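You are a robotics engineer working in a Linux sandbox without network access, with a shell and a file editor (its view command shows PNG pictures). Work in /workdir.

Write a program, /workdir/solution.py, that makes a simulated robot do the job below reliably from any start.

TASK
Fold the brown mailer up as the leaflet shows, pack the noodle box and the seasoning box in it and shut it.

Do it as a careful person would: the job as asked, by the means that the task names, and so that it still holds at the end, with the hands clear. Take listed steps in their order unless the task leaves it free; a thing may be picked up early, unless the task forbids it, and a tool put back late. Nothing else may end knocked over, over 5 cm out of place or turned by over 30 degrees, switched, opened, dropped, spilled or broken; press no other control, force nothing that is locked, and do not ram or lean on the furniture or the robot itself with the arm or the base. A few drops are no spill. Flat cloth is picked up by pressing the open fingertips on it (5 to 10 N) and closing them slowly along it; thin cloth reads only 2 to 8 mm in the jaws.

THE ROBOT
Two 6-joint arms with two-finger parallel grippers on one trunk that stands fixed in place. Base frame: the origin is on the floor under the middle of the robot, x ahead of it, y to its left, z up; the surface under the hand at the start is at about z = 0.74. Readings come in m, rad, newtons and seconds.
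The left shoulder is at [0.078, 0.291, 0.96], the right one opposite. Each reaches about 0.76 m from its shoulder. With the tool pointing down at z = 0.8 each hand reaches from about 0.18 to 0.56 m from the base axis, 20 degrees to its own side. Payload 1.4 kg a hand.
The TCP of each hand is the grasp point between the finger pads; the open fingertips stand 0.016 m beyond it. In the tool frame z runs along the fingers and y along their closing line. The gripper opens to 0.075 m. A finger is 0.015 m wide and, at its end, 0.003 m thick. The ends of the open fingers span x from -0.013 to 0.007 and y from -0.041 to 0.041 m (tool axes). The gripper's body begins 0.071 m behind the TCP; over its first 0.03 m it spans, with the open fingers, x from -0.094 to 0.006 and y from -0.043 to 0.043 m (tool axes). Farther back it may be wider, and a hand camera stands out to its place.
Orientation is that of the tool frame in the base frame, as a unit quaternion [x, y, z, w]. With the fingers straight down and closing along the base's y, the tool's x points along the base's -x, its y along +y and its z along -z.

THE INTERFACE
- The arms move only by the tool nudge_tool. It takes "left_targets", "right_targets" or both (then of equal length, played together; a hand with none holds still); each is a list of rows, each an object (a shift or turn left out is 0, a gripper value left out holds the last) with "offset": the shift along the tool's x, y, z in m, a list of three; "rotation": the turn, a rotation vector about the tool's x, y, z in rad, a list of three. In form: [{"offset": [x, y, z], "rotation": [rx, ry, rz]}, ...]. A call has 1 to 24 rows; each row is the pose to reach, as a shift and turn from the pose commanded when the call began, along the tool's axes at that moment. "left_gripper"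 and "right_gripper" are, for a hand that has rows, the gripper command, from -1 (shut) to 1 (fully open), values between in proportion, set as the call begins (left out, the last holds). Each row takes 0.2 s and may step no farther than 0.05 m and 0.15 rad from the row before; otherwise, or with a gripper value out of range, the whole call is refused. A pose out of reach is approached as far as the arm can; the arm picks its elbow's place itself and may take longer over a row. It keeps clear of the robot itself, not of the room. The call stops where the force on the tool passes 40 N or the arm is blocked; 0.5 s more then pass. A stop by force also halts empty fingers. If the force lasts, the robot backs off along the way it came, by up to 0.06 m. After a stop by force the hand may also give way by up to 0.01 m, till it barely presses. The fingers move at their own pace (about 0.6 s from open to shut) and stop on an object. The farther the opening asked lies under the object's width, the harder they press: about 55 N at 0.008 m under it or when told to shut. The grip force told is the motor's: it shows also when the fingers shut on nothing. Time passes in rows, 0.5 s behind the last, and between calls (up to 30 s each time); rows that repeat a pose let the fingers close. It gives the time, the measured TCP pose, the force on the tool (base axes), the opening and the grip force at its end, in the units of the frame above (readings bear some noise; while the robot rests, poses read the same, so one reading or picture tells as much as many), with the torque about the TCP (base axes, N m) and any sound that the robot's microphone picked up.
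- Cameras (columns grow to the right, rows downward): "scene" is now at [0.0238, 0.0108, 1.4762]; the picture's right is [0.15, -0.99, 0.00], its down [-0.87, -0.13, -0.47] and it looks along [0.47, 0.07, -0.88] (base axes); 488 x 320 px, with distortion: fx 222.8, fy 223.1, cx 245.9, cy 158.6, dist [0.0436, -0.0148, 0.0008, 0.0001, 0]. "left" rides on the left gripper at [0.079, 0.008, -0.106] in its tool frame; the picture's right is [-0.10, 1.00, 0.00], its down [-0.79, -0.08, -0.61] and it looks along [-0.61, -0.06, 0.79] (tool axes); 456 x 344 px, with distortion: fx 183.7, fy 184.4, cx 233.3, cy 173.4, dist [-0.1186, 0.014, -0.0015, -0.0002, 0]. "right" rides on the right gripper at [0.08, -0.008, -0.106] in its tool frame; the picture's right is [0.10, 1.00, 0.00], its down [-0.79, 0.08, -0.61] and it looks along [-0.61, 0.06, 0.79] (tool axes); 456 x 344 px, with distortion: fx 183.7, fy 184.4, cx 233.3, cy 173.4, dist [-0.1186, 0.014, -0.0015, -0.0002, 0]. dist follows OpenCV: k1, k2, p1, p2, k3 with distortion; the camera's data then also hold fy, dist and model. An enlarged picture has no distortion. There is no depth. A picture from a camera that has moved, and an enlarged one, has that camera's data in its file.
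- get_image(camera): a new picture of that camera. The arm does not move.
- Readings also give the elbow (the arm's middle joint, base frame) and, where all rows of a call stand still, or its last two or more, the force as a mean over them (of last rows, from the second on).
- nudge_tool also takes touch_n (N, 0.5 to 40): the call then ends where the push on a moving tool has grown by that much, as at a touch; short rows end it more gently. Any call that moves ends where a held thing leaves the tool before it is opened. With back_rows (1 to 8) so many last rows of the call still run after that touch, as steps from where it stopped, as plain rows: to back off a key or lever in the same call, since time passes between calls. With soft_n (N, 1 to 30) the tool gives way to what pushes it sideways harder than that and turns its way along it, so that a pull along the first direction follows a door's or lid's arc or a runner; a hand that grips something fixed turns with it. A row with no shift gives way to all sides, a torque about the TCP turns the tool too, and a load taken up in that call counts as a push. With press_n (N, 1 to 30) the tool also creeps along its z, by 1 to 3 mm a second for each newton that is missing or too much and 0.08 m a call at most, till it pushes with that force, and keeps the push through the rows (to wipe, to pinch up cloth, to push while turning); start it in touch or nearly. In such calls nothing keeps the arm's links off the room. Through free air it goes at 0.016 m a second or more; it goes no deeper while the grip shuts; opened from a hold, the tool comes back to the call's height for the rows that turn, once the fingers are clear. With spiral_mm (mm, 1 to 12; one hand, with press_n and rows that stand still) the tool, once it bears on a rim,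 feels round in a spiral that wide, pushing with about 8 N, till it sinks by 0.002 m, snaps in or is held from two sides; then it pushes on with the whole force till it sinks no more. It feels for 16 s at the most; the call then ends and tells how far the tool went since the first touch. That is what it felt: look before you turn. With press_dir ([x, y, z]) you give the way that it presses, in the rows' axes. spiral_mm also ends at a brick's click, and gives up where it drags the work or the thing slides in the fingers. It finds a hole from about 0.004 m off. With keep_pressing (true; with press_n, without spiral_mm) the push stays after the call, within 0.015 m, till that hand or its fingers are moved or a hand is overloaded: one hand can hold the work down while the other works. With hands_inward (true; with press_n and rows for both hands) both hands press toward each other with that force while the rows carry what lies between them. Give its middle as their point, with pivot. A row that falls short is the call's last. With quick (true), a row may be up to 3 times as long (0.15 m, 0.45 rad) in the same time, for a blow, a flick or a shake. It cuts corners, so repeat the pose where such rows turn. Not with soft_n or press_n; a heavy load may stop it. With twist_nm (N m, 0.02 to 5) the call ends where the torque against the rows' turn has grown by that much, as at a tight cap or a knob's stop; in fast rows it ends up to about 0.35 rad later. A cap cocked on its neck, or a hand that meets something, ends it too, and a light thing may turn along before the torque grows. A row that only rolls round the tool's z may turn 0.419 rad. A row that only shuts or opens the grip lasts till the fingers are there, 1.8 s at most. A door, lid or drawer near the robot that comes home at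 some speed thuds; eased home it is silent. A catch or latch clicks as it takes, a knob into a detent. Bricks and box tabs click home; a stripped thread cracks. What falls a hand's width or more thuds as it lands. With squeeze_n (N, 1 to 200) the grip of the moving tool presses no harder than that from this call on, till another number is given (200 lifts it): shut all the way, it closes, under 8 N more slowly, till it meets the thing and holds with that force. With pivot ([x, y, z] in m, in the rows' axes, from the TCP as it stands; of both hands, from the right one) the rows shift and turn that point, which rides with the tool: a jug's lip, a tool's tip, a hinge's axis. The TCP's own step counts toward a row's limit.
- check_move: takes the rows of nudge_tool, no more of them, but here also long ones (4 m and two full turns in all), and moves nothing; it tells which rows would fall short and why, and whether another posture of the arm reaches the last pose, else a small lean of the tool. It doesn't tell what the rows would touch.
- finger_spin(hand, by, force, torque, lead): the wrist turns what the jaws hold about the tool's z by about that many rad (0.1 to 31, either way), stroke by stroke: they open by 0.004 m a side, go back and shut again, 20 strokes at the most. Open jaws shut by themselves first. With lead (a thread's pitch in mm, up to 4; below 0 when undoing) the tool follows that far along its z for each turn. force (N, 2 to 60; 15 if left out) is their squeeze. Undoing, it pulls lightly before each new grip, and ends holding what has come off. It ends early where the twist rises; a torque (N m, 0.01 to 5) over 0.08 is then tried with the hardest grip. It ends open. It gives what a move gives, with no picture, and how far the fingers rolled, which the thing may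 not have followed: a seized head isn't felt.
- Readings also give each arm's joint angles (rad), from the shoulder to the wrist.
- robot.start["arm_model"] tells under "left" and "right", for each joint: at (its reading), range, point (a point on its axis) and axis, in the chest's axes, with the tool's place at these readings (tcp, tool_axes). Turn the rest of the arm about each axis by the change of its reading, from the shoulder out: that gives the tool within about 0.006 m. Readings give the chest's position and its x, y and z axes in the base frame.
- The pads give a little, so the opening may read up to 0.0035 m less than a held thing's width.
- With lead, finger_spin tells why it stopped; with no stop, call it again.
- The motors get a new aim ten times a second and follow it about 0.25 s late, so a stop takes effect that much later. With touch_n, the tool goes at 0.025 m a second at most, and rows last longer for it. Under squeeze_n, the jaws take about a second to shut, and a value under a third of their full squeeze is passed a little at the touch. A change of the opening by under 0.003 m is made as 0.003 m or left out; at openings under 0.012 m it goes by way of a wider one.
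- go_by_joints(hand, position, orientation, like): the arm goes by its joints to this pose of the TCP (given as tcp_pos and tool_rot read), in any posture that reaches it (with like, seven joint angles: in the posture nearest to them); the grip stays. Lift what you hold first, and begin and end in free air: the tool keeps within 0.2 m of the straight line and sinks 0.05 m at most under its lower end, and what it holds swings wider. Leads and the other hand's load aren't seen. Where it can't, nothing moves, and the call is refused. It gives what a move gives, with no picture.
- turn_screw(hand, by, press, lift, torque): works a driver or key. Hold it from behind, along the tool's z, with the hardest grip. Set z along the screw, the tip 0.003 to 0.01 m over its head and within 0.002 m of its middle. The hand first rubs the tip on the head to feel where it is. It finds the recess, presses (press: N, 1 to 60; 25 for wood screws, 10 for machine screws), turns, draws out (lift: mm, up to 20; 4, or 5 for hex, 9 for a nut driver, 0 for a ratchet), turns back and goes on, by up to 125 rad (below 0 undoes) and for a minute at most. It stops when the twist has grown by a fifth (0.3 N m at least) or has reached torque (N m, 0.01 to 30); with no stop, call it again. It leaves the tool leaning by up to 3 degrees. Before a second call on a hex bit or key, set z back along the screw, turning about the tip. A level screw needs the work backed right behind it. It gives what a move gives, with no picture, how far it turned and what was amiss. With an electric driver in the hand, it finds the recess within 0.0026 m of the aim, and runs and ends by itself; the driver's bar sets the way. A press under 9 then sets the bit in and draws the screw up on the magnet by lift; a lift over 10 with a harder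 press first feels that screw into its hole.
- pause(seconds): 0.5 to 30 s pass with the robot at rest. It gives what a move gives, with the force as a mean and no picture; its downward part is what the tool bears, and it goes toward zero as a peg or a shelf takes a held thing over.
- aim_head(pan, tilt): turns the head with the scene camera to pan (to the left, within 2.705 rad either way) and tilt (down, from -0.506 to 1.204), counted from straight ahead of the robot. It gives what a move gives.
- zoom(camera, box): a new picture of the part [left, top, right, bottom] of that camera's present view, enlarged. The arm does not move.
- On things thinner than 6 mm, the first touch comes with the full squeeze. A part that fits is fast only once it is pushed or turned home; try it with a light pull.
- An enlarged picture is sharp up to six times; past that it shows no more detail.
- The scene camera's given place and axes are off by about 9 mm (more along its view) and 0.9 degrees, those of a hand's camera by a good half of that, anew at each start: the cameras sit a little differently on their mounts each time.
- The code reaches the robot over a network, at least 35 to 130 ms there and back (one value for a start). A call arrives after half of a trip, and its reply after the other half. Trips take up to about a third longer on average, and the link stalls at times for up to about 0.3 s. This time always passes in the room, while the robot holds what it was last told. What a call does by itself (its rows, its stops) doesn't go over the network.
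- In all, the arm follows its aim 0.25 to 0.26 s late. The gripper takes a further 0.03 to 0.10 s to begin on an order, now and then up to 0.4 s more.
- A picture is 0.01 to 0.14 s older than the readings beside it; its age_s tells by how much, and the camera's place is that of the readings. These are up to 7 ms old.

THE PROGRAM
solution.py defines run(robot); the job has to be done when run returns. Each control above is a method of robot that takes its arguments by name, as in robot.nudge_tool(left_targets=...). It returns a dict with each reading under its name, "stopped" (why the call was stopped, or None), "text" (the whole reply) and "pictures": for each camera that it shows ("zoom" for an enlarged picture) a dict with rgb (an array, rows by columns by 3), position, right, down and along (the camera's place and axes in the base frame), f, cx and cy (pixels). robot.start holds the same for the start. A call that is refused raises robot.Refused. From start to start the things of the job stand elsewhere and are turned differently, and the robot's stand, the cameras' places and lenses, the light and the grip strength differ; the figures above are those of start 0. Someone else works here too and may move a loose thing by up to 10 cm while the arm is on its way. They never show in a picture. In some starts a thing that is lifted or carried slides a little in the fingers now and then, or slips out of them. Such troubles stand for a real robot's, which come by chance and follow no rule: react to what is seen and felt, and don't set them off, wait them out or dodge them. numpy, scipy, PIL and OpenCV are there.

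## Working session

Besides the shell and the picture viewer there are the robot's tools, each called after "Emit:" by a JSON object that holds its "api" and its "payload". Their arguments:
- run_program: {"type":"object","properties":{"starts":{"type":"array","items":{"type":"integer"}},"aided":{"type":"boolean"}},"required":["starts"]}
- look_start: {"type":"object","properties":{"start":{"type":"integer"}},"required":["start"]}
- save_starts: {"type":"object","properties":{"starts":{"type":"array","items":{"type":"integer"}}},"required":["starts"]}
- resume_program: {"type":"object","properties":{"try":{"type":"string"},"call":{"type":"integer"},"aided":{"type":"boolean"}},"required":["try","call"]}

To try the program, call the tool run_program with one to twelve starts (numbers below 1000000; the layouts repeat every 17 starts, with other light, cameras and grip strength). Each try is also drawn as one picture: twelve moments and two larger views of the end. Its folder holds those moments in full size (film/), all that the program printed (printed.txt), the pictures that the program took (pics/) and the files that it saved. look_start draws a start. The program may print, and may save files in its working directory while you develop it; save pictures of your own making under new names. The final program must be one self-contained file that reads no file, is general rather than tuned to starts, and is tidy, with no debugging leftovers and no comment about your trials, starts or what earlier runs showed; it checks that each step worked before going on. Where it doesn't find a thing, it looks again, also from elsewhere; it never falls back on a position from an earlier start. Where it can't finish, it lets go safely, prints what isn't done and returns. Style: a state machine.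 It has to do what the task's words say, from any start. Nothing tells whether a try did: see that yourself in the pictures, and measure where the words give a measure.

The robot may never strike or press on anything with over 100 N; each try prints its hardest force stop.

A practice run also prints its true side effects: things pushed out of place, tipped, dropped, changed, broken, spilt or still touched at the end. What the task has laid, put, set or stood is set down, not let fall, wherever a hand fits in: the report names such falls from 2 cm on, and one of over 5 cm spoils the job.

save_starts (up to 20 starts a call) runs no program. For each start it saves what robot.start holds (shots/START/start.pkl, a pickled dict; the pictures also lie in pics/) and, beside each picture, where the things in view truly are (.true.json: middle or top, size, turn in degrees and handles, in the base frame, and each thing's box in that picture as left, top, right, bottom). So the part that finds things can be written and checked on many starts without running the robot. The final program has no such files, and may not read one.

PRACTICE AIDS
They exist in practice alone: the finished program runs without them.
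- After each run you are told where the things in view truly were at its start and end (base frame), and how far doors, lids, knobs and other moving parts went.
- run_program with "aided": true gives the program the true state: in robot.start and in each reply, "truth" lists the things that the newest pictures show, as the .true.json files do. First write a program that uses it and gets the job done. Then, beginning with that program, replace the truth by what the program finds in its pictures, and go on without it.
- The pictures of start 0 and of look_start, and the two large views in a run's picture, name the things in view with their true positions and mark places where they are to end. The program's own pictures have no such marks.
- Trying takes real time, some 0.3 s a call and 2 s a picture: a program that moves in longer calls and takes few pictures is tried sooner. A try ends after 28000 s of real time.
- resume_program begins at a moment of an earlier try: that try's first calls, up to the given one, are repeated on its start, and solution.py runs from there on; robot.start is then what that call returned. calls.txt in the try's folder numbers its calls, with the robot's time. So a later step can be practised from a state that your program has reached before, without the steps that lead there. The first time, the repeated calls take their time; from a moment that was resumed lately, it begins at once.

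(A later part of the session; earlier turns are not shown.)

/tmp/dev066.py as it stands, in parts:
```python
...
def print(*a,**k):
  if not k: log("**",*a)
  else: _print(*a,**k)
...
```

Emit:
{"api": "run_program", "payload": {"starts": [242,247,244,246,250,251,253,238,240,248,254,241], "aided": false}}

```text
start 242: the program ran to its end; ended at 1331 s after 668 calls; force stops 0; side effects: none; picture: runs/073_start242/film.png
truly, at the start (base frame, m): brown mailer middle [0.534, 0.195, 0.741], turned 151.0 degrees; noodle box middle [0.497, 0.489, 0.751], turned -53.0 degrees; brown mailer inside top [0.532, 0.192, 0.743], turned 151.0 degrees; seasoning box middle [0.611, -0.274, 0.749], turned -111.0 degrees; brown mailer right inner wall middle [0.359, 0.291, 0.741], turned to -0.0 degrees (shut 90.0, open 0.0); brown mailer right wall top middle [0.389, 0.275, 0.741], turned to -0.0 degrees (shut 90.0, open 0.0); brown mailer right back ear middle [0.384, 0.176, 0.741], turned to 0.0 degrees (shut 90.0, open 0.0); brown mailer right outer wall middle [0.42, 0.258, 0.741], turned to -0.0 degrees (shut 90.0, open 0.0); brown mailer right lid wing middle [0.35, 0.091, 0.741], turned to 0.0 degrees (shut 90.0, open 0.0); brown mailer tuck flap middle [0.406, -0.037, 0.741], turned to -0.0 degrees (shut 90.0, open 0.0); brown mailer right front ear middle [0.47, 0.332, 0.741], turned to -0.0 degrees (shut 90.0, open 0.0); brown mailer lid middle [0.447, 0.038, 0.741], turned to -0.0 degrees (shut 90.0, open 0.0); brown mailer back wall middle [0.49, 0.116, 0.741], turned to -0.0 degrees (shut 90.0, open 0.0); brown mailer front wall middle [0.577, 0.274, 0.741], turned to 0.0 degrees (shut 90.0, open 0.0); brown mailer left lid wing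 middle [0.543, -0.016, 0.741], turned to 0.0 degrees (shut 90.0, open 0.0); brown mailer left back ear middle [0.597, 0.059, 0.741], turned to 0.0 degrees (shut 90.0, open 0.0)
truly, at the end (base frame, m): brown mailer middle [0.388, -0.001, 0.741], turned -87.0 degrees; noodle box middle [0.399, 0.002, 0.754], turned -87.0 degrees; brown mailer inside top [0.392, -0.001, 0.743], turned -87.0 degrees; seasoning box middle [0.396, 0.002, 0.774], turned -88.0 degrees
truly, parts that move: brown mailer right inner wall turns from 90 (shut) to 0 (open) degrees: -0 at the start, -0 to 109.6 on the way, 90.6 at the end; brown mailer right wall top turns from 90 (shut) to 0 (open) degrees: -0 at the start, -0 to 99.2 on the way, 88.7 at the end; brown mailer right back ear turns from 90 (shut) to 0 (open) degrees: 0 at the start, -33.2 to 151.9 on the way, 89.5 at the end; brown mailer right outer wall turns from 90 (shut) to 0 (open) degrees: -0 at the start, -0.4 to 90.6 on the way, 89.6 at the end; brown mailer right lid wing turns from 90 (shut) to 0 (open) degrees: 0 at the start, 0 to 156.2 on the way, 93.1 at the end; brown mailer tuck flap turns from 90 (shut) to 0 (open) degrees: -0 at the start, -0 to 125.1 on the way, 88.5 at the end; brown mailer right front ear turns from 90 (shut) to 0 (open) degrees: -0 at the start, -27.9 to 162.6 on the way, 89.5 at the end; brown mailer lid turns from 90 (shut) to 0 (open) degrees: -0 at the start, -1.2 to 91.1 on the way, 91.1 at the end
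The mailer is folded, packed and shut.

start 247: the program ran to its end; ended at 1386 s after 674 calls; force stops 0; side effects: none; picture: runs/073_start247/film.png
truly, at the start (base frame, m): brown mailer middle [0.46, 0.088, 0.741], turned -150.0 degrees; noodle box middle [0.475, 0.331, 0.751], turned -151.0 degrees; brown mailer inside top [0.462, 0.084, 0.743], turned -150.0 degrees; seasoning box middle [0.428, -0.321, 0.749], turned -12.0 degrees; brown mailer right back ear middle [0.399, -0.05, 0.741], turned to 0.0 degrees (shut 90.0, open 0.0); brown mailer right inner wall middle [0.287, -0.012, 0.741], turned to -0.0 degrees (shut 90.0, open 0.0); brown mailer right wall top middle [0.317, 0.006, 0.741], turned to -0.0 degrees (shut 90.0, open 0.0); brown mailer right lid wing middle [0.454, -0.123, 0.741], turned to 0.0 degrees (shut 90.0, open 0.0); brown mailer right outer wall middle [0.347, 0.023, 0.741], turned to -0.0 degrees (shut 90.0, open 0.0); brown mailer right front ear middle [0.31, 0.105, 0.741], turned to -0.0 degrees (shut 90.0, open 0.0); brown mailer back wall middle [0.505, 0.009, 0.741], turned to -0.0 degrees (shut 90.0, open 0.0); brown mailer lid middle [0.549, -0.068, 0.741], turned to -0.0 degrees (shut 90.0, open 0.0); brown mailer tuck flap middle [0.592, -0.141, 0.741], turned to -0.0 degrees (shut 90.0, open 0.0); brown mailer front wall middle [0.415, 0.166, 0.741], turned to 0.0 degrees (shut 90.0, open 0.0); brown mailer left lid wing middle [0.645, -0.013, 0.741], turned to 0.0 degrees (shut 90.0, open 0.0); brown mailer left back ear middle [0.609, 0.071, 0.741], turned to 0.0 degrees (shut 90.0, open 0.0)
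truly, at the end (base frame, m): brown mailer middle [0.381, 0.002, 0.741], turned -86.0 degrees; noodle box middle [0.39, 0.003, 0.754], turned 93.0 degrees; brown mailer inside top [0.385, 0.002, 0.743], turned -86.0 degrees; seasoning box middle [0.388, 0.003, 0.774], turned 94.0 degrees
truly, parts that move: brown mailer right back ear turns from 90 (shut) to 0 (open) degrees: 0 at the start, -34.7 to 155.9 on the way, 89.5 at the end; brown mailer right inner wall turns from 90 (shut) to 0 (open) degrees: -0 at the start, -0 to 109.7 on the way, 90.2 at the end; brown mailer right wall top turns from 90 (shut) to 0 (open) degrees: -0 at the start, -0 to 99.2 on the way, 89.1 at the end; brown mailer right lid wing turns from 90 (shut) to 0 (open) degrees: 0 at the start, 0 to 156.6 on the way, 93.4 at the end; brown mailer right outer wall turns from 90 (shut) to 0 (open) degrees: -0 at the start, -0.1 to 90.6 on the way, 89.6 at the end; brown mailer right front ear turns from 90 (shut) to 0 (open) degrees: -0 at the start, -53.5 to 161.1 on the way, 89.5 at the end; brown mailer back wall turns from 90 (shut) to 0 (open) degrees: -0 at the start, -0.2 to 148.5 on the way, 91.1 at the end; brown mailer lid turns from 90 (shut) to 0 (open) degrees: -0 at the start, -1.1 to 91.2 on the way, 91.2 at the end
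The mailer is folded, packed and shut.

start 244: the program ran to its end; ended at 1343 s after 663 calls; force stops 0; side effects: none; picture: runs/073_start244/film.png
truly, at the start (base frame, m): brown mailer middle [0.458, 0.033, 0.741], turned -34.0 degrees; noodle box middle [0.338, 0.306, 0.751], turned 43.0 degrees; brown mailer inside top [0.46, 0.037, 0.743], turned -34.0 degrees; seasoning box middle [0.396, -0.371, 0.749], turned 133.0 degrees; brown mailer front wall middle [0.407, -0.041, 0.741], turned to 0.0 degrees (shut 90.0, open 0.0); brown mailer left front ear middle [0.307, 0.027, 0.741], turned to -0.0 degrees (shut 90.0, open 0.0); brown mailer left inner wall middle [0.293, 0.145, 0.741], turned to 0.0 degrees (shut 90.0, open 0.0); brown mailer left wall top middle [0.321, 0.126, 0.741], turned to 0.0 degrees (shut 90.0, open 0.0); brown mailer right front ear middle [0.508, -0.108, 0.741], turned to -0.0 degrees (shut 90.0, open 0.0); brown mailer left outer wall middle [0.35, 0.106, 0.741], turned to -0.0 degrees (shut 90.0, open 0.0); brown mailer left back ear middle [0.407, 0.175, 0.741], turned to 0.0 degrees (shut 90.0, open 0.0); brown mailer right outer wall middle [0.566, -0.039, 0.741], turned to -0.0 degrees (shut 90.0, open 0.0); brown mailer left lid wing middle [0.467, 0.244, 0.741], turned to 0.0 degrees (shut 90.0, open 0.0); brown mailer right wall top middle [0.594, -0.059, 0.741], turned to 0.0 degrees (shut 90.0, open 0.0); brown mailer back wall middle [0.508, 0.109, 0.741], turned to -0.0 degrees (shut 90.0, open 0.0); brown mailer right inner wall middle [0.623, -0.078, 0.741], turned to 0.0 degrees (shut 90.0, open 0.0)
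truly, at the end (base frame, m): brown mailer middle [0.369, 0.0, 0.741], turned -90.0 degrees; noodle box middle [0.38, -0.001, 0.754], turned -91.0 degrees; brown mailer inside top [0.373, 0.0, 0.743], turned -90.0 degrees; seasoning box middle [0.38, 0.001, 0.774], turned -90.0 degrees
truly, parts that move: brown mailer front wall turns from 90 (shut) to 0 (open) degrees: 0 at the start, 0 to 154.5 on the way, 89.2 at the end; brown mailer left front ear turns from 90 (shut) to 0 (open) degrees: -0 at the start, -57 to 159.5 on the way, 89.5 at the end; brown mailer left inner wall turns from 90 (shut) to 0 (open) degrees: 0 at the start, 0 to 110.5 on the way, 92.2 at the end; brown mailer left wall top turns from 90 (shut) to 0 (open) degrees: 0 at the start, 0 to 99.4 on the way, 87.1 at the end; brown mailer right front ear turns from 90 (shut) to 0 (open) degrees: -0 at the start, -57 to 159.1 on the way, 89.5 at the end; brown mailer left outer wall turns from 90 (shut) to 0 (open) degrees: -0 at the start, -0 to 90.5 on the way, 89.6 at the end; brown mailer left back ear turns from 90 (shut) to 0 (open) degrees: 0 at the start, -33.9 to 154.7 on the way, 89.5 at the end; brown mailer right outer wall turns from 90 (shut) to 0 (open) degrees: -0 at the start, -0 to 90.5 on the way, 89.6 at the end
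The mailer is folded, packed and shut.

start 246: the program ran to its end; ended at 1360 s after 675 calls; force stops 0; side effects: none; picture: runs/073_start246/film.png
truly, at the start (base frame, m): brown mailer middle [0.464, -0.025, 0.741], turned 179.0 degrees; noodle box middle [0.548, 0.339, 0.751], turned -83.0 degrees; brown mailer inside top [0.464, -0.029, 0.743], turned 179.0 degrees; seasoning box middle [0.694, -0.353, 0.749], turned 65.0 degrees; brown mailer tuck flap middle [0.458, -0.29, 0.741], turned to -0.0 degrees (shut 90.0, open 0.0); brown mailer right lid wing middle [0.35, -0.203, 0.741], turned to 0.0 degrees (shut 90.0, open 0.0); brown mailer lid middle [0.46, -0.204, 0.741], turned to -0.0 degrees (shut 90.0, open 0.0); brown mailer right back ear middle [0.341, -0.111, 0.741], turned to 0.0 degrees (shut 90.0, open 0.0); brown mailer right front ear middle [0.345, 0.067, 0.741], turned to -0.0 degrees (shut 90.0, open 0.0)
truly, at the end (base frame, m): brown mailer middle [0.389, -0.004, 0.741], turned -87.0 degrees; noodle box middle [0.4, -0.003, 0.754], turned -86.0 degrees; brown mailer inside top [0.393, -0.004, 0.743], turned -87.0 degrees; seasoning box middle [0.399, -0.005, 0.774], turned 94.0 degrees
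truly, parts that move: brown mailer tuck flap turns from 90 (shut) to 0 (open) degrees: -0 at the start, -0 to 119.6 on the way, 88.4 at the end; brown mailer right lid wing turns from 90 (shut) to 0 (open) degrees: 0 at the start, 0 to 157.2 on the way, 93.8 at the end; brown mailer lid turns from 90 (shut) to 0 (open) degrees: -0 at the start, -1.6 to 91.1 on the way, 91.1 at the end; brown mailer right back ear turns from 90 (shut) to 0 (open) degrees: 0 at the start, -36.9 to 156.9 on the way, 89.5 at the end; brown mailer right front ear turns from 90 (shut) to 0 (open) degrees: -0 at the start, -48.2 to 158.7 on the way, 89.5 at the end; brown mailer left front ear turns from 90 (shut) to 0 (open) degrees: -0 at the start, -48.2 to 155.9 on the way, 89.5 at the end; brown mailer left outer wall turns from 90 (shut) to 0 (open) degrees: -0 at the start, -0 to 90.5 on the way, 89.6 at the end; brown mailer left wall top turns from 90 (shut) to 0 (open) degrees: 0 at the start, 0 to 99.5 on the way, 88.6 at the end
Trouble in 'fold the right side': the side wall does not come up
The mailer is folded, packed and shut.

start 250: the program ran to its end; ended at 1395 s after 669 calls; force stops 1, the hardest at 40 N; side effects: none; picture: runs/073_start250/film.png
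truly, at the start (base frame, m): brown mailer middle [0.476, 0.233, 0.741], turned -131.0 degrees; noodle box middle [0.433, 0.597, 0.751], turned 112.0 degrees; brown mailer inside top [0.479, 0.23, 0.743], turned -131.0 degrees; seasoning box middle [0.683, -0.126, 0.749], turned -28.0 degrees; brown mailer front wall middle [0.408, 0.292, 0.741], turned to 0.0 degrees (shut 90.0, open 0.0); brown mailer left front ear middle [0.489, 0.382, 0.741], turned to -0.0 degrees (shut 90.0, open 0.0)
truly, at the end (base frame, m): brown mailer middle [0.394, 0.006, 0.741], turned -86.0 degrees; noodle box middle [0.405, 0.006, 0.754], turned 93.0 degrees; brown mailer inside top [0.398, 0.006, 0.743], turned -86.0 degrees; seasoning box middle [0.403, 0.005, 0.774], turned 93.0 degrees
truly, parts that move: brown mailer front wall turns from 90 (shut) to 0 (open) degrees: 0 at the start, 0 to 147 on the way, 89.3 at the end; brown mailer left front ear turns from 90 (shut) to 0 (open) degrees: -0 at the start, -27.9 to 159.8 on the way, 89.5 at the end; brown mailer left outer wall turns from 90 (shut) to 0 (open) degrees: -0 at the start, -0 to 90.5 on the way, 89.6 at the end; brown mailer left wall top turns from 90 (shut) to 0 (open) degrees: 0 at the start, 0 to 99.3 on the way, 87.5 at the end; brown mailer left inner wall turns from 90 (shut) to 0 (open) degrees: 0 at the start, 0 to 109.5 on the way, 91.8 at the end; brown mailer right front ear turns from 90 (shut) to 0 (open) degrees: -0 at the start, -27.9 to 159.7 on the way, 89.5 at the end; brown mailer back wall turns from 90 (shut) to 0 (open) degrees: -0 at the start, -0 to 147.3 on the way, 91.1 at the end; brown mailer left back ear turns from 90 (shut) to 0 (open) degrees: 0 at the start, -29 to 154.7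 on the way, 89.5 at the end
Trouble in 'slide the blank': a move was cut short: stopped in row 4 (right hand): the force on the tool passed its limit at 40 N (the readings are from after the stop); the commanded pose is now the measured one
The mailer is folded, packed and shut.

start 251: the program ran to its end; ended at 1348 s after 663 calls; force stops 0; side effects: none; picture: runs/073_start251/film.png
truly, at the start (base frame, m): brown mailer middle [0.423, -0.048, 0.741], turned -27.0 degrees; noodle box middle [0.401, 0.299, 0.751], turned -46.0 degrees; brown mailer inside top [0.425, -0.044, 0.743], turned -27.0 degrees; seasoning box middle [0.477, -0.292, 0.749], turned 136.0 degrees; brown mailer left inner wall middle [0.246, 0.044, 0.741], turned to 0.0 degrees (shut 90.0, open 0.0); brown mailer left wall top middle [0.277, 0.028, 0.741], turned to -0.0 degrees (shut 90.0, open 0.0); brown mailer left back ear middle [0.357, 0.087, 0.741], turned to 0.0 degrees (shut 90.0, open 0.0); brown mailer left outer wall middle [0.308, 0.012, 0.741], turned to -0.0 degrees (shut 90.0, open 0.0); brown mailer left lid wing middle [0.408, 0.163, 0.741], turned to 0.0 degrees (shut 90.0, open 0.0); brown mailer left front ear middle [0.274, -0.071, 0.741], turned to -0.0 degrees (shut 90.0, open 0.0); brown mailer back wall middle [0.465, 0.033, 0.741], turned to -0.0 degrees (shut 90.0, open 0.0); brown mailer lid middle [0.506, 0.111, 0.741], turned to -0.0 degrees (shut 90.0, open 0.0); brown mailer front wall middle [0.381, -0.128, 0.741], turned to 0.0 degrees (shut 90.0, open 0.0); brown mailer tuck flap middle [0.545, 0.187, 0.741], turned to -0.0 degrees (shut 90.0, open 0.0); brown mailer right back ear middle [0.572, -0.025, 0.741], turned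 to 0.0 degrees (shut 90.0, open 0.0); brown mailer right lid wing middle [0.604, 0.061, 0.741], turned to 0.0 degrees (shut 90.0, open 0.0)
truly, at the end (base frame, m): brown mailer middle [0.37, 0.001, 0.741], turned -87.0 degrees; noodle box middle [0.38, 0.002, 0.754], turned -87.0 degrees; brown mailer inside top [0.374, 0.001, 0.743], turned -87.0 degrees; seasoning box middle [0.378, 0.002, 0.774], turned -88.0 degrees
truly, parts that move: brown mailer left inner wall turns from 90 (shut) to 0 (open) degrees: 0 at the start, -0.1 to 108.8 on the way, 91.1 at the end; brown mailer left wall top turns from 90 (shut) to 0 (open) degrees: -0 at the start, -0.1 to 99.4 on the way, 88.3 at the end; brown mailer left back ear turns from 90 (shut) to 0 (open) degrees: 0 at the start, -28.3 to 151 on the way, 89.5 at the end; brown mailer left outer wall turns from 90 (shut) to 0 (open) degrees: -0 at the start, -0 to 90.5 on the way, 89.6 at the end; brown mailer left lid wing turns from 90 (shut) to 0 (open) degrees: 0 at the start, -0.1 to 156.9 on the way, 93.5 at the end; brown mailer left front ear turns from 90 (shut) to 0 (open) degrees: -0 at the start, -53 to 159.8 on the way, 89.5 at the end; brown mailer back wall turns from 90 (shut) to 0 (open) degrees: -0 at the start, -0 to 147.1 on the way, 91.2 at the end; brown mailer lid turns from 90 (shut) to 0 (open) degrees: -0 at the start, -1.4 to 91.1 on the way, 91.1 at the end
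The mailer is folded, packed and shut.

start 253: the program ran to its end; ended at 1363 s after 671 calls; force stops 0; side effects: none; picture: runs/073_start253/film.png
truly, at the start (base frame, m): brown mailer middle [0.419, 0.039, 0.741], turned -131.0 degrees; noodle box middle [0.43, 0.383, 0.751], turned 126.0 degrees; brown mailer inside top [0.422, 0.036, 0.743], turned -131.0 degrees; seasoning box middle [0.374, -0.356, 0.749], turned 142.0 degrees; brown mailer right wall top middle [0.311, -0.086, 0.741], turned to 0.0 degrees (shut 90.0, open 0.0); brown mailer right inner wall middle [0.289, -0.112, 0.741], turned to 0.0 degrees (shut 90.0, open 0.0); brown mailer right outer wall middle [0.334, -0.059, 0.741], turned to -0.0 degrees (shut 90.0, open 0.0); brown mailer right back ear middle [0.407, -0.111, 0.741], turned to 0.0 degrees (shut 90.0, open 0.0); brown mailer right front ear middle [0.272, 0.005, 0.741], turned to -0.0 degrees (shut 90.0, open 0.0); brown mailer left front ear middle [0.43, 0.189, 0.741], turned to -0.0 degrees (shut 90.0, open 0.0); brown mailer front wall middle [0.351, 0.098, 0.741], turned to 0.0 degrees (shut 90.0, open 0.0); brown mailer right lid wing middle [0.483, -0.162, 0.741], turned to 0.0 degrees (shut 90.0, open 0.0); brown mailer back wall middle [0.488, -0.02, 0.741], turned to -0.0 degrees (shut 90.0, open 0.0); brown mailer left outer wall middle [0.504, 0.138, 0.741], turned to -0.0 degrees (shut 90.0, open 0.0); brown mailer left wall top middle [0.526, 0.164, 0.741], turned to 0.0 degrees (shut 90.0, open 0.0); brown mailer left inner wall middle [0.549, 0.19, 0.741], turned to 0.0 degrees (shut 90.0, open 0.0)
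truly, at the end (base frame, m): brown mailer middle [0.361, -0.006, 0.741], turned -84.0 degrees; noodle box middle [0.372, -0.005, 0.754], turned 96.0 degrees; brown mailer inside top [0.365, -0.005, 0.743], turned -84.0 degrees; seasoning box middle [0.371, -0.005, 0.774], turned -84.0 degrees
truly, parts that move: brown mailer right wall top turns from 90 (shut) to 0 (open) degrees: 0 at the start, -0.1 to 99.1 on the way, 88.7 at the end; brown mailer right inner wall turns from 90 (shut) to 0 (open) degrees: 0 at the start, 0 to 109.5 on the way, 90.6 at the end; brown mailer right outer wall turns from 90 (shut) to 0 (open) degrees: -0 at the start, -0 to 90.6 on the way, 89.6 at the end; brown mailer right back ear turns from 90 (shut) to 0 (open) degrees: 0 at the start, -32.2 to 154.4 on the way, 89.5 at the end; brown mailer right front ear turns from 90 (shut) to 0 (open) degrees: -0 at the start, -60.1 to 161.4 on the way, 89.5 at the end; brown mailer left front ear turns from 90 (shut) to 0 (open) degrees: -0 at the start, -60.1 to 158.2 on the way, 89.5 at the end; brown mailer front wall turns from 90 (shut) to 0 (open) degrees: 0 at the start, 0 to 155.4 on the way, 89.3 at the end; brown mailer right lid wing turns from 90 (shut) to 0 (open) degrees: 0 at the start, -0.9 to 158 on the way, 94.2 at the end
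The mailer is folded, packed and shut.

start 238: the program ran to its end; ended at 1318 s after 649 calls; force stops 0; side effects: none; picture: runs/073_start238/film.png
truly, at the start (base frame, m): brown mailer middle [0.408, -0.043, 0.741], turned -27.0 degrees; noodle box middle [0.499, 0.472, 0.751], turned 47.0 degrees; brown mailer inside top [0.41, -0.039, 0.743], turned -27.0 degrees; seasoning box middle [0.326, -0.277, 0.749], turned 115.0 degrees; brown mailer front wall middle [0.367, -0.123, 0.741], turned to 0.0 degrees (shut 90.0, open 0.0); brown mailer left front ear middle [0.26, -0.066, 0.741], turned to -0.0 degrees (shut 90.0, open 0.0); brown mailer left outer wall middle [0.293, 0.017, 0.741], turned to -0.0 degrees (shut 90.0, open 0.0); brown mailer left wall top middle [0.262, 0.033, 0.741], turned to -0.0 degrees (shut 90.0, open 0.0); brown mailer right front ear middle [0.475, -0.178, 0.741], turned to -0.0 degrees (shut 90.0, open 0.0); brown mailer left inner wall middle [0.231, 0.049, 0.741], turned to -0.0 degrees (shut 90.0, open 0.0); brown mailer back wall middle [0.45, 0.038, 0.741], turned to -0.0 degrees (shut 90.0, open 0.0); brown mailer left back ear middle [0.342, 0.092, 0.741], turned to 0.0 degrees (shut 90.0, open 0.0); brown mailer right outer wall middle [0.524, -0.103, 0.741], turned to -0.0 degrees (shut 90.0, open 0.0); brown mailer right wall top middle [0.554, -0.119, 0.741], turned to 0.0 degrees (shut 90.0, open 0.0); brown mailer right back ear middle [0.557, -0.019, 0.741], turned to 0.0 degrees (shut 90.0, open 0.0); brown mailer right inner wall middle [0.585, -0.134, 0.741], turned to 0.0 degrees (shut 90.0, open 0.0)
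truly, at the end (base frame, m): brown mailer middle [0.374, -0.002, 0.741], turned -88.0 degrees; noodle box middle [0.385, -0.003, 0.754], turned -88.0 degrees; brown mailer inside top [0.378, -0.002, 0.743], turned -88.0 degrees; seasoning box middle [0.383, -0.003, 0.774], turned -88.0 degrees
truly, parts that move: brown mailer front wall turns from 90 (shut) to 0 (open) degrees: 0 at the start, 0 to 153.9 on the way, 89.3 at the end; brown mailer left front ear turns from 90 (shut) to 0 (open) degrees: -0 at the start, -55 to 159.9 on the way, 89.5 at the end; brown mailer left outer wall turns from 90 (shut) to 0 (open) degrees: -0 at the start, -0 to 90.5 on the way, 89.6 at the end; brown mailer left wall top turns from 90 (shut) to 0 (open) degrees: -0 at the start, -0 to 99.4 on the way, 88.4 at the end; brown mailer right front ear turns from 90 (shut) to 0 (open) degrees: -0 at the start, -55 to 159.8 on the way, 89.5 at the end; brown mailer left inner wall turns from 90 (shut) to 0 (open) degrees: -0 at the start, -0 to 110.7 on the way, 90.9 at the end; brown mailer back wall turns from 90 (shut) to 0 (open) degrees: -0 at the start, -0.1 to 148.3 on the way, 91.1 at the end; brown mailer left back ear turns from 90 (shut) to 0 (open) degrees: 0 at the start, -33.8 to 153 on the way, 89.5 at the end
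The mailer is folded, packed and shut.

start 240: the program ran to its end; ended at 1410 s after 686 calls; force stops 0; side effects: none; picture: runs/073_start240/film.png
truly, at the start (base frame, m): brown mailer middle [0.455, 0.065, 0.741], turned -50.0 degrees; noodle box middle [0.437, 0.374, 0.751], turned -117.0 degrees; brown mailer inside top [0.458, 0.067, 0.743], turned -50.0 degrees; seasoning box middle [0.37, -0.159, 0.749], turned 110.0 degrees; brown mailer front wall middle [0.386, 0.007, 0.741], turned to 0.0 degrees (shut 90.0, open 0.0); brown mailer left front ear middle [0.309, 0.101, 0.741], turned to -0.0 degrees (shut 90.0, open 0.0); brown mailer right front ear middle [0.464, -0.086, 0.741], turned to -0.0 degrees (shut 90.0, open 0.0); brown mailer left outer wall middle [0.372, 0.165, 0.741], turned to -0.0 degrees (shut 90.0, open 0.0); brown mailer right outer wall middle [0.538, -0.036, 0.741], turned to -0.0 degrees (shut 90.0, open 0.0); brown mailer left inner wall middle [0.328, 0.218, 0.741], turned to 0.0 degrees (shut 90.0, open 0.0); brown mailer left wall top middle [0.35, 0.192, 0.741], turned to 0.0 degrees (shut 90.0, open 0.0); brown mailer right wall top middle [0.56, -0.062, 0.741], turned to 0.0 degrees (shut 90.0, open 0.0); brown mailer right inner wall middle [0.582, -0.089, 0.741], turned to 0.0 degrees (shut 90.0, open 0.0); brown mailer left lid wing middle [0.523, 0.264, 0.741], turned to 0.0 degrees (shut 90.0, open 0.0); brown mailer left back ear middle [0.447, 0.215, 0.741], turned to 0.0 degrees (shut 90.0, open 0.0); brown mailer back wall middle [0.525, 0.122, 0.741], turned to -0.0 degrees (shut 90.0, open 0.0)
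truly, at the end (base frame, m): brown mailer middle [0.381, 0.001, 0.741], turned -88.0 degrees; noodle box middle [0.39, 0.001, 0.754], turned 93.0 degrees; brown mailer inside top [0.385, 0.001, 0.743], turned -88.0 degrees; seasoning box middle [0.388, 0.001, 0.774], turned -88.0 degrees
truly, parts that move: brown mailer front wall turns from 90 (shut) to 0 (open) degrees: 0 at the start, 0 to 151.7 on the way, 89.3 at the end; brown mailer left front ear turns from 90 (shut) to 0 (open) degrees: -0 at the start, -47.2 to 160.5 on the way, 89.5 at the end; brown mailer right front ear turns from 90 (shut) to 0 (open) degrees: -0 at the start, -47.2 to 159.7 on the way, 89.5 at the end; brown mailer left outer wall turns from 90 (shut) to 0 (open) degrees: -0 at the start, -0 to 90.6 on the way, 89.6 at the end; brown mailer right outer wall turns from 90 (shut) to 0 (open) degrees: -0 at the start, -0 to 90.5 on the way, 89.6 at the end; brown mailer left inner wall turns from 90 (shut) to 0 (open) degrees: 0 at the start, -0.1 to 109.6 on the way, 91.5 at the end; brown mailer left wall top turns from 90 (shut) to 0 (open) degrees: 0 at the start, -0.1 to 99.4 on the way, 87.9 at the end; brown mailer right wall top turns from 90 (shut) to 0 (open) degrees: 0 at the start, 0 to 99 on the way, 87.7 at the end
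Trouble in 'pack the seasoning box': the seasoning box is no longer where it was
The mailer is folded, packed and shut.

start 248: the program ran to its end; ended at 1373 s after 682 calls; force stops 1, the hardest at 40 N; side effects: none; picture: runs/073_start248/film.png
truly, at the start (base frame, m): brown mailer middle [0.329, 0.057, 0.741], turned -79.0 degrees; noodle box middle [0.385, 0.446, 0.751], turned 109.0 degrees; brown mailer inside top [0.333, 0.058, 0.743], turned -79.0 degrees; seasoning box middle [0.288, -0.23, 0.749], turned 1.0 degrees; brown mailer right front ear middle [0.266, -0.079, 0.741], turned to -0.0 degrees (shut 90.0, open 0.0); brown mailer left inner wall middle [0.289, 0.252, 0.741], turned to 0.0 degrees (shut 90.0, open 0.0); brown mailer left wall top middle [0.296, 0.219, 0.741], turned to 0.0 degrees (shut 90.0, open 0.0); brown mailer front wall middle [0.241, 0.039, 0.741], turned to 0.0 degrees (shut 90.0, open 0.0); brown mailer right outer wall middle [0.355, -0.07, 0.741], turned to -0.0 degrees (shut 90.0, open 0.0); brown mailer left outer wall middle [0.303, 0.184, 0.741], turned to -0.0 degrees (shut 90.0, open 0.0); brown mailer left back ear middle [0.392, 0.194, 0.741], turned to 0.0 degrees (shut 90.0, open 0.0); brown mailer right wall top middle [0.362, -0.104, 0.741], turned to 0.0 degrees (shut 90.0, open 0.0); brown mailer right inner wall middle [0.369, -0.138, 0.741], turned to 0.0 degrees (shut 90.0, open 0.0); brown mailer left front ear middle [0.218, 0.158, 0.741], turned to -0.0 degrees (shut 90.0, open 0.0); brown mailer left lid wing middle [0.484, 0.201, 0.741], turned to 0.0 degrees (shut 90.0, open 0.0); brown mailer right back ear middle [0.441, -0.044, 0.741], turned to 0.0 degrees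 (shut 90.0, open 0.0)
truly, at the end (base frame, m): brown mailer middle [0.365, 0.003, 0.741], turned -87.0 degrees; noodle box middle [0.375, 0.005, 0.754], turned 93.0 degrees; brown mailer inside top [0.369, 0.003, 0.743], turned -87.0 degrees; seasoning box middle [0.373, 0.007, 0.774], turned 92.0 degrees
truly, parts that move: brown mailer right front ear turns from 90 (shut) to 0 (open) degrees: -0 at the start, -48.9 to 159.1 on the way, 89.5 at the end; brown mailer left inner wall turns from 90 (shut) to 0 (open) degrees: 0 at the start, -0.1 to 110.8 on the way, 90.5 at the end; brown mailer left wall top turns from 90 (shut) to 0 (open) degrees: 0 at the start, -0.1 to 99.4 on the way, 88.8 at the end; brown mailer front wall turns from 90 (shut) to 0 (open) degrees: 0 at the start, 0 to 152.1 on the way, 89.2 at the end; brown mailer right outer wall turns from 90 (shut) to 0 (open) degrees: -0 at the start, -0 to 90.5 on the way, 89.6 at the end; brown mailer left outer wall turns from 90 (shut) to 0 (open) degrees: -0 at the start, -0 to 90.5 on the way, 89.6 at the end; brown mailer left back ear turns from 90 (shut) to 0 (open) degrees: 0 at the start, -31 to 153.4 on the way, 89.5 at the end; brown mailer right wall top turns from 90 (shut) to 0 (open) degrees: 0 at the start, -0.1 to 99.1 on the way, 88.7 at the end
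The mailer is folded, packed and shut.

start 254: the program ran to its end; ended at 1328 s after 671 calls; force stops 0; side effects: none; picture: runs/073_start254/film.png
truly, at the start (base frame, m): brown mailer middle [0.438, -0.155, 0.741], turned 30.0 degrees; noodle box middle [0.441, 0.278, 0.751], turned 29.0 degrees; brown mailer inside top [0.436, -0.152, 0.743], turned 30.0 degrees; seasoning box middle [0.449, -0.402, 0.749], turned -143.0 degrees; brown mailer left front ear middle [0.378, -0.293, 0.741], turned to -0.0 degrees (shut 90.0, open 0.0); brown mailer tuck flap middle [0.305, 0.074, 0.741], turned to -0.0 degrees (shut 90.0, open 0.0); brown mailer left inner wall middle [0.265, -0.255, 0.741], turned to -0.0 degrees (shut 90.0, open 0.0); brown mailer left wall top middle [0.295, -0.238, 0.741], turned to -0.0 degrees (shut 90.0, open 0.0); brown mailer left outer wall middle [0.325, -0.22, 0.741], turned to -0.0 degrees (shut 90.0, open 0.0); brown mailer right lid wing middle [0.443, 0.056, 0.741], turned to 0.0 degrees (shut 90.0, open 0.0)
truly, at the end (base frame, m): brown mailer middle [0.358, -0.008, 0.741], turned -88.0 degrees; noodle box middle [0.369, -0.01, 0.754], turned -88.0 degrees; brown mailer inside top [0.362, -0.008, 0.743], turned -88.0 degrees; seasoning box middle [0.368, -0.009, 0.774], turned -88.0 degrees
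truly, parts that move: brown mailer left front ear turns from 90 (shut) to 0 (open) degrees: -0 at the start, -62.1 to 160.6 on the way, 89.5 at the end; brown mailer tuck flap turns from 90 (shut) to 0 (open) degrees: -0 at the start, -0 to 112 on the way, 88.2 at the end; brown mailer left inner wall turns from 90 (shut) to 0 (open) degrees: -0 at the start, -0 to 108.1 on the way, 90.7 at the end; brown mailer left wall top turns from 90 (shut) to 0 (open) degrees: -0 at the start, -0.1 to 99.5 on the way, 88.7 at the end; brown mailer left outer wall turns from 90 (shut) to 0 (open) degrees: -0 at the start, -0 to 90.5 on the way, 89.6 at the end; brown mailer right lid wing turns from 90 (shut) to 0 (open) degrees: 0 at the start, 0 to 155.6 on the way, 92.8 at the end; brown mailer lid turns from 90 (shut) to 0 (open) degrees: -0 at the start, -1.4 to 91.4 on the way, 91.4 at the end; brown mailer right back ear turns from 90 (shut) to 0 (open) degrees: 0 at the start, -34.3 to 152.5 on the way, 89.5 at the end
Trouble in 'pack the noodle box': the noodle box is no longer where it was
The mailer is folded, packed and shut.

start 241: the program ran to its end; ended at 1471 s after 712 calls; force stops 1, the hardest at 40 N; side effects: none; picture: runs/073_start241/film.png
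truly, at the start (base frame, m): brown mailer middle [0.329, -0.082, 0.741], turned -34.0 degrees; noodle box middle [0.351, 0.305, 0.751], turned -41.0 degrees; brown mailer inside top [0.332, -0.079, 0.743], turned -34.0 degrees; seasoning box middle [0.267, -0.331, 0.749], turned -11.0 degrees; brown mailer left back ear middle [0.279, 0.06, 0.741], turned to 0.0 degrees (shut 90.0, open 0.0); brown mailer right front ear middle [0.38, -0.224, 0.741], turned to -0.0 degrees (shut 90.0, open 0.0); brown mailer left outer wall middle [0.222, -0.009, 0.741], turned to -0.0 degrees (shut 90.0, open 0.0); brown mailer front wall middle [0.279, -0.157, 0.741], turned to 0.0 degrees (shut 90.0, open 0.0); brown mailer left wall top middle [0.193, 0.01, 0.741], turned to -0.0 degrees (shut 90.0, open 0.0); brown mailer left lid wing middle [0.339, 0.129, 0.741], turned to 0.0 degrees (shut 90.0, open 0.0); brown mailer left inner wall middle [0.165, 0.03, 0.741], turned to -0.0 degrees (shut 90.0, open 0.0); brown mailer right outer wall middle [0.437, -0.155, 0.741], turned to -0.0 degrees (shut 90.0, open 0.0); brown mailer right wall top middle [0.466, -0.175, 0.741], turned to 0.0 degrees (shut 90.0, open 0.0); brown mailer back wall middle [0.38, -0.007, 0.741], turned to -0.0 degrees (shut 90.0, open 0.0); brown mailer right inner wall middle [0.494, -0.194, 0.741], turned to 0.0 degrees (shut 90.0, open 0.0); brown mailer lid middle [0.43, 0.066, 0.741], turned to -0.0 degrees (shut 90.0, open 0.0)
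truly, at the end (base frame, m): brown mailer middle [0.372, 0.001, 0.741], turned -87.0 degrees; noodle box middle [0.386, 0.0, 0.754], turned -87.0 degrees; brown mailer inside top [0.376, 0.001, 0.743], turned -87.0 degrees; seasoning box middle [0.383, 0.002, 0.774], turned 92.0 degrees
truly, parts that move: brown mailer left back ear turns from 90 (shut) to 0 (open) degrees: 0 at the start, -28.5 to 151.5 on the way, 89.5 at the end; brown mailer right front ear turns from 90 (shut) to 0 (open) degrees: -0 at the start, -44.8 to 160.3 on the way, 89.5 at the end; brown mailer left outer wall turns from 90 (shut) to 0 (open) degrees: -0 at the start, -0 to 90.5 on the way, 89.6 at the end; brown mailer front wall turns from 90 (shut) to 0 (open) degrees: 0 at the start, 0 to 151 on the way, 89.2 at the end; brown mailer left wall top turns from 90 (shut) to 0 (open) degrees: -0 at the start, -0.1 to 99.3 on the way, 88.2 at the end; brown mailer left lid wing turns from 90 (shut) to 0 (open) degrees: 0 at the start, -0.1 to 158.4 on the way, 94.6 at the end; brown mailer left inner wall turns from 90 (shut) to 0 (open) degrees: -0 at the start, -0.1 to 109 on the way, 91.1 at the end; brown mailer right outer wall turns from 90 (shut) to 0 (open) degrees: -0 at the start, -0 to 90.6 on the way, 89.6 at the end
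Trouble in 'make room': the noodle box is no longer where it was
The mailer is folded, packed and shut.
```

```bash
cd /workdir; ls runs/073_start250 runs/073_start250/film; python3 - <<'E'
from PIL import Image
import glob
print(Image.open('runs/073_start250/film.png').size)
for f in sorted(glob.glob('runs/073_start250/film/*'))[-4:]: print(f, Image.open(f).size)
E
for s in 250 248 241; do echo == $s; grep -n -i -E "stop|force" runs/073_start$s/calls.txt | cut -c1-220 | head; done; head -5 runs/073_start250/calls.txt; cat runs/073_start248/printed.txt
```

```text
runs/073_start250:
calls.txt
film
film.png
pics
printed.txt
solution.py

runs/073_start250/film:
00_0s.png
01_46s.png
02_83s.png
03_134s.png
04_192s.png
05_297s.png
06_434s.png
07_661s.png
08_780s.png
09_961s.png
10_1135s.png
11_1395s.png
(1280, 1000)
runs/073_start250/film/08_780s.png (640, 400)
runs/073_start250/film/09_961s.png (640, 400)
runs/073_start250/film/10_1135s.png (640, 400)
runs/073_start250/film/11_1395s.png (640, 400)
== 250
== 248
== 241
1 0.9 s nudge_tool
2 3.3 s nudge_tool
3 4.2 s go_by_joints
4 6.7 s nudge_tool
5 7.5 s go_by_joints
The mailer is folded, packed and shut.
```

View /workdir/runs/073_start250/film.png

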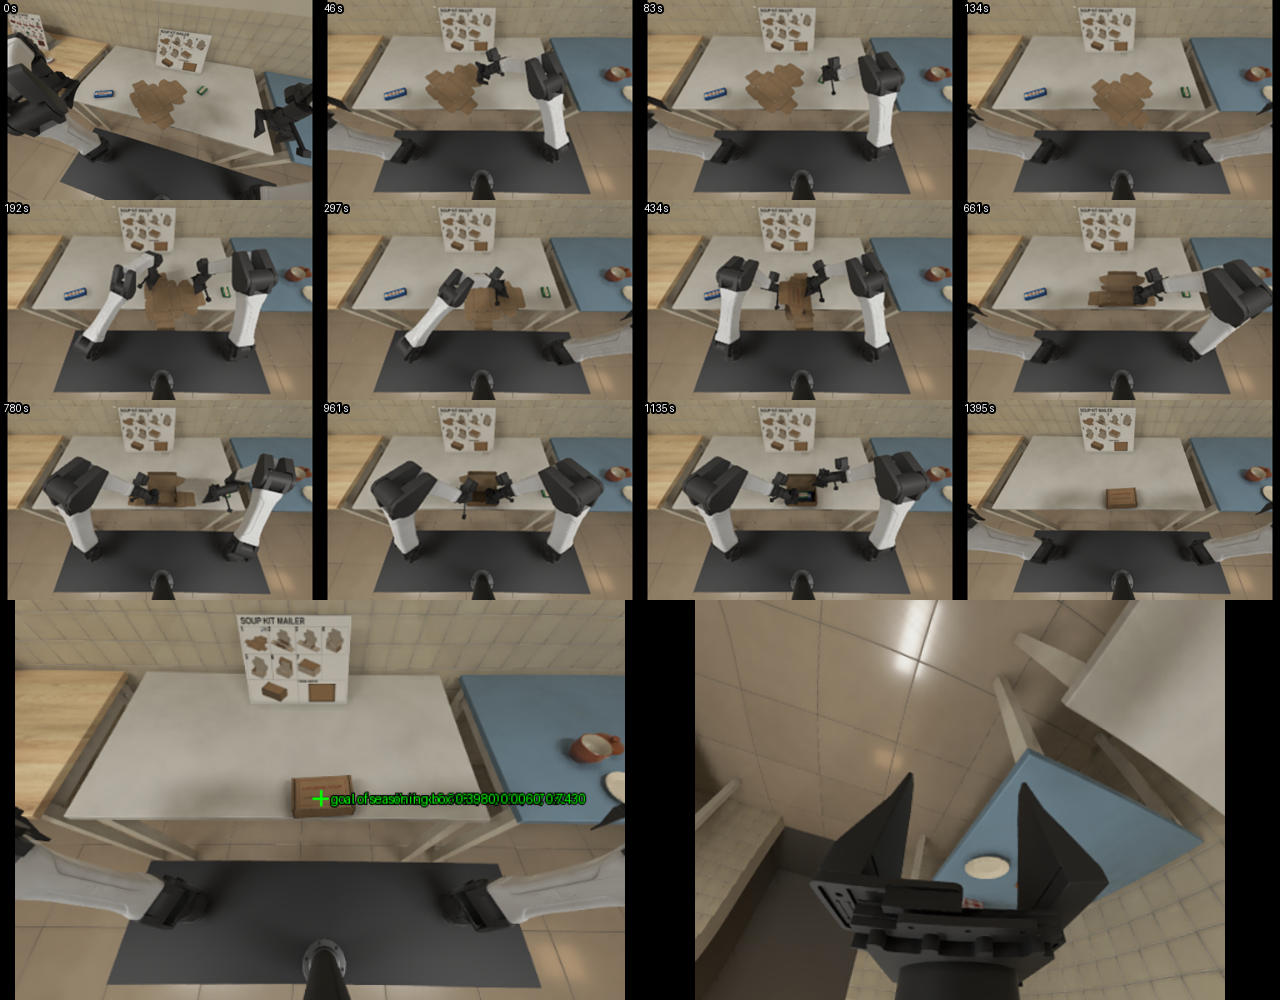

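```bash
cd /workdir; python3 - <<'E'
from PIL import Image, ImageDraw
import glob
S=[242, 247, 244, 246, 250, 251, 253, 238, 240, 248, 254, 241]
M=Image.new('RGB',(4*380,3*300))
for i,s in enumerate(S):
    f=sorted(glob.glob(f'runs/073_start{s}/pics/*_right.png'))[-1]
    im=Image.open(f).convert('RGB').crop((133,50,333,208)).resize((380,300),Image.LANCZOS)
    ImageDraw.Draw(im).text((4,4),str(s),fill=(255,255,0))
    M.paste(im,(380*(i%4),300*(i//4)))
M.save('/tmp/m1.png')
E
```

```text
(no output)
```

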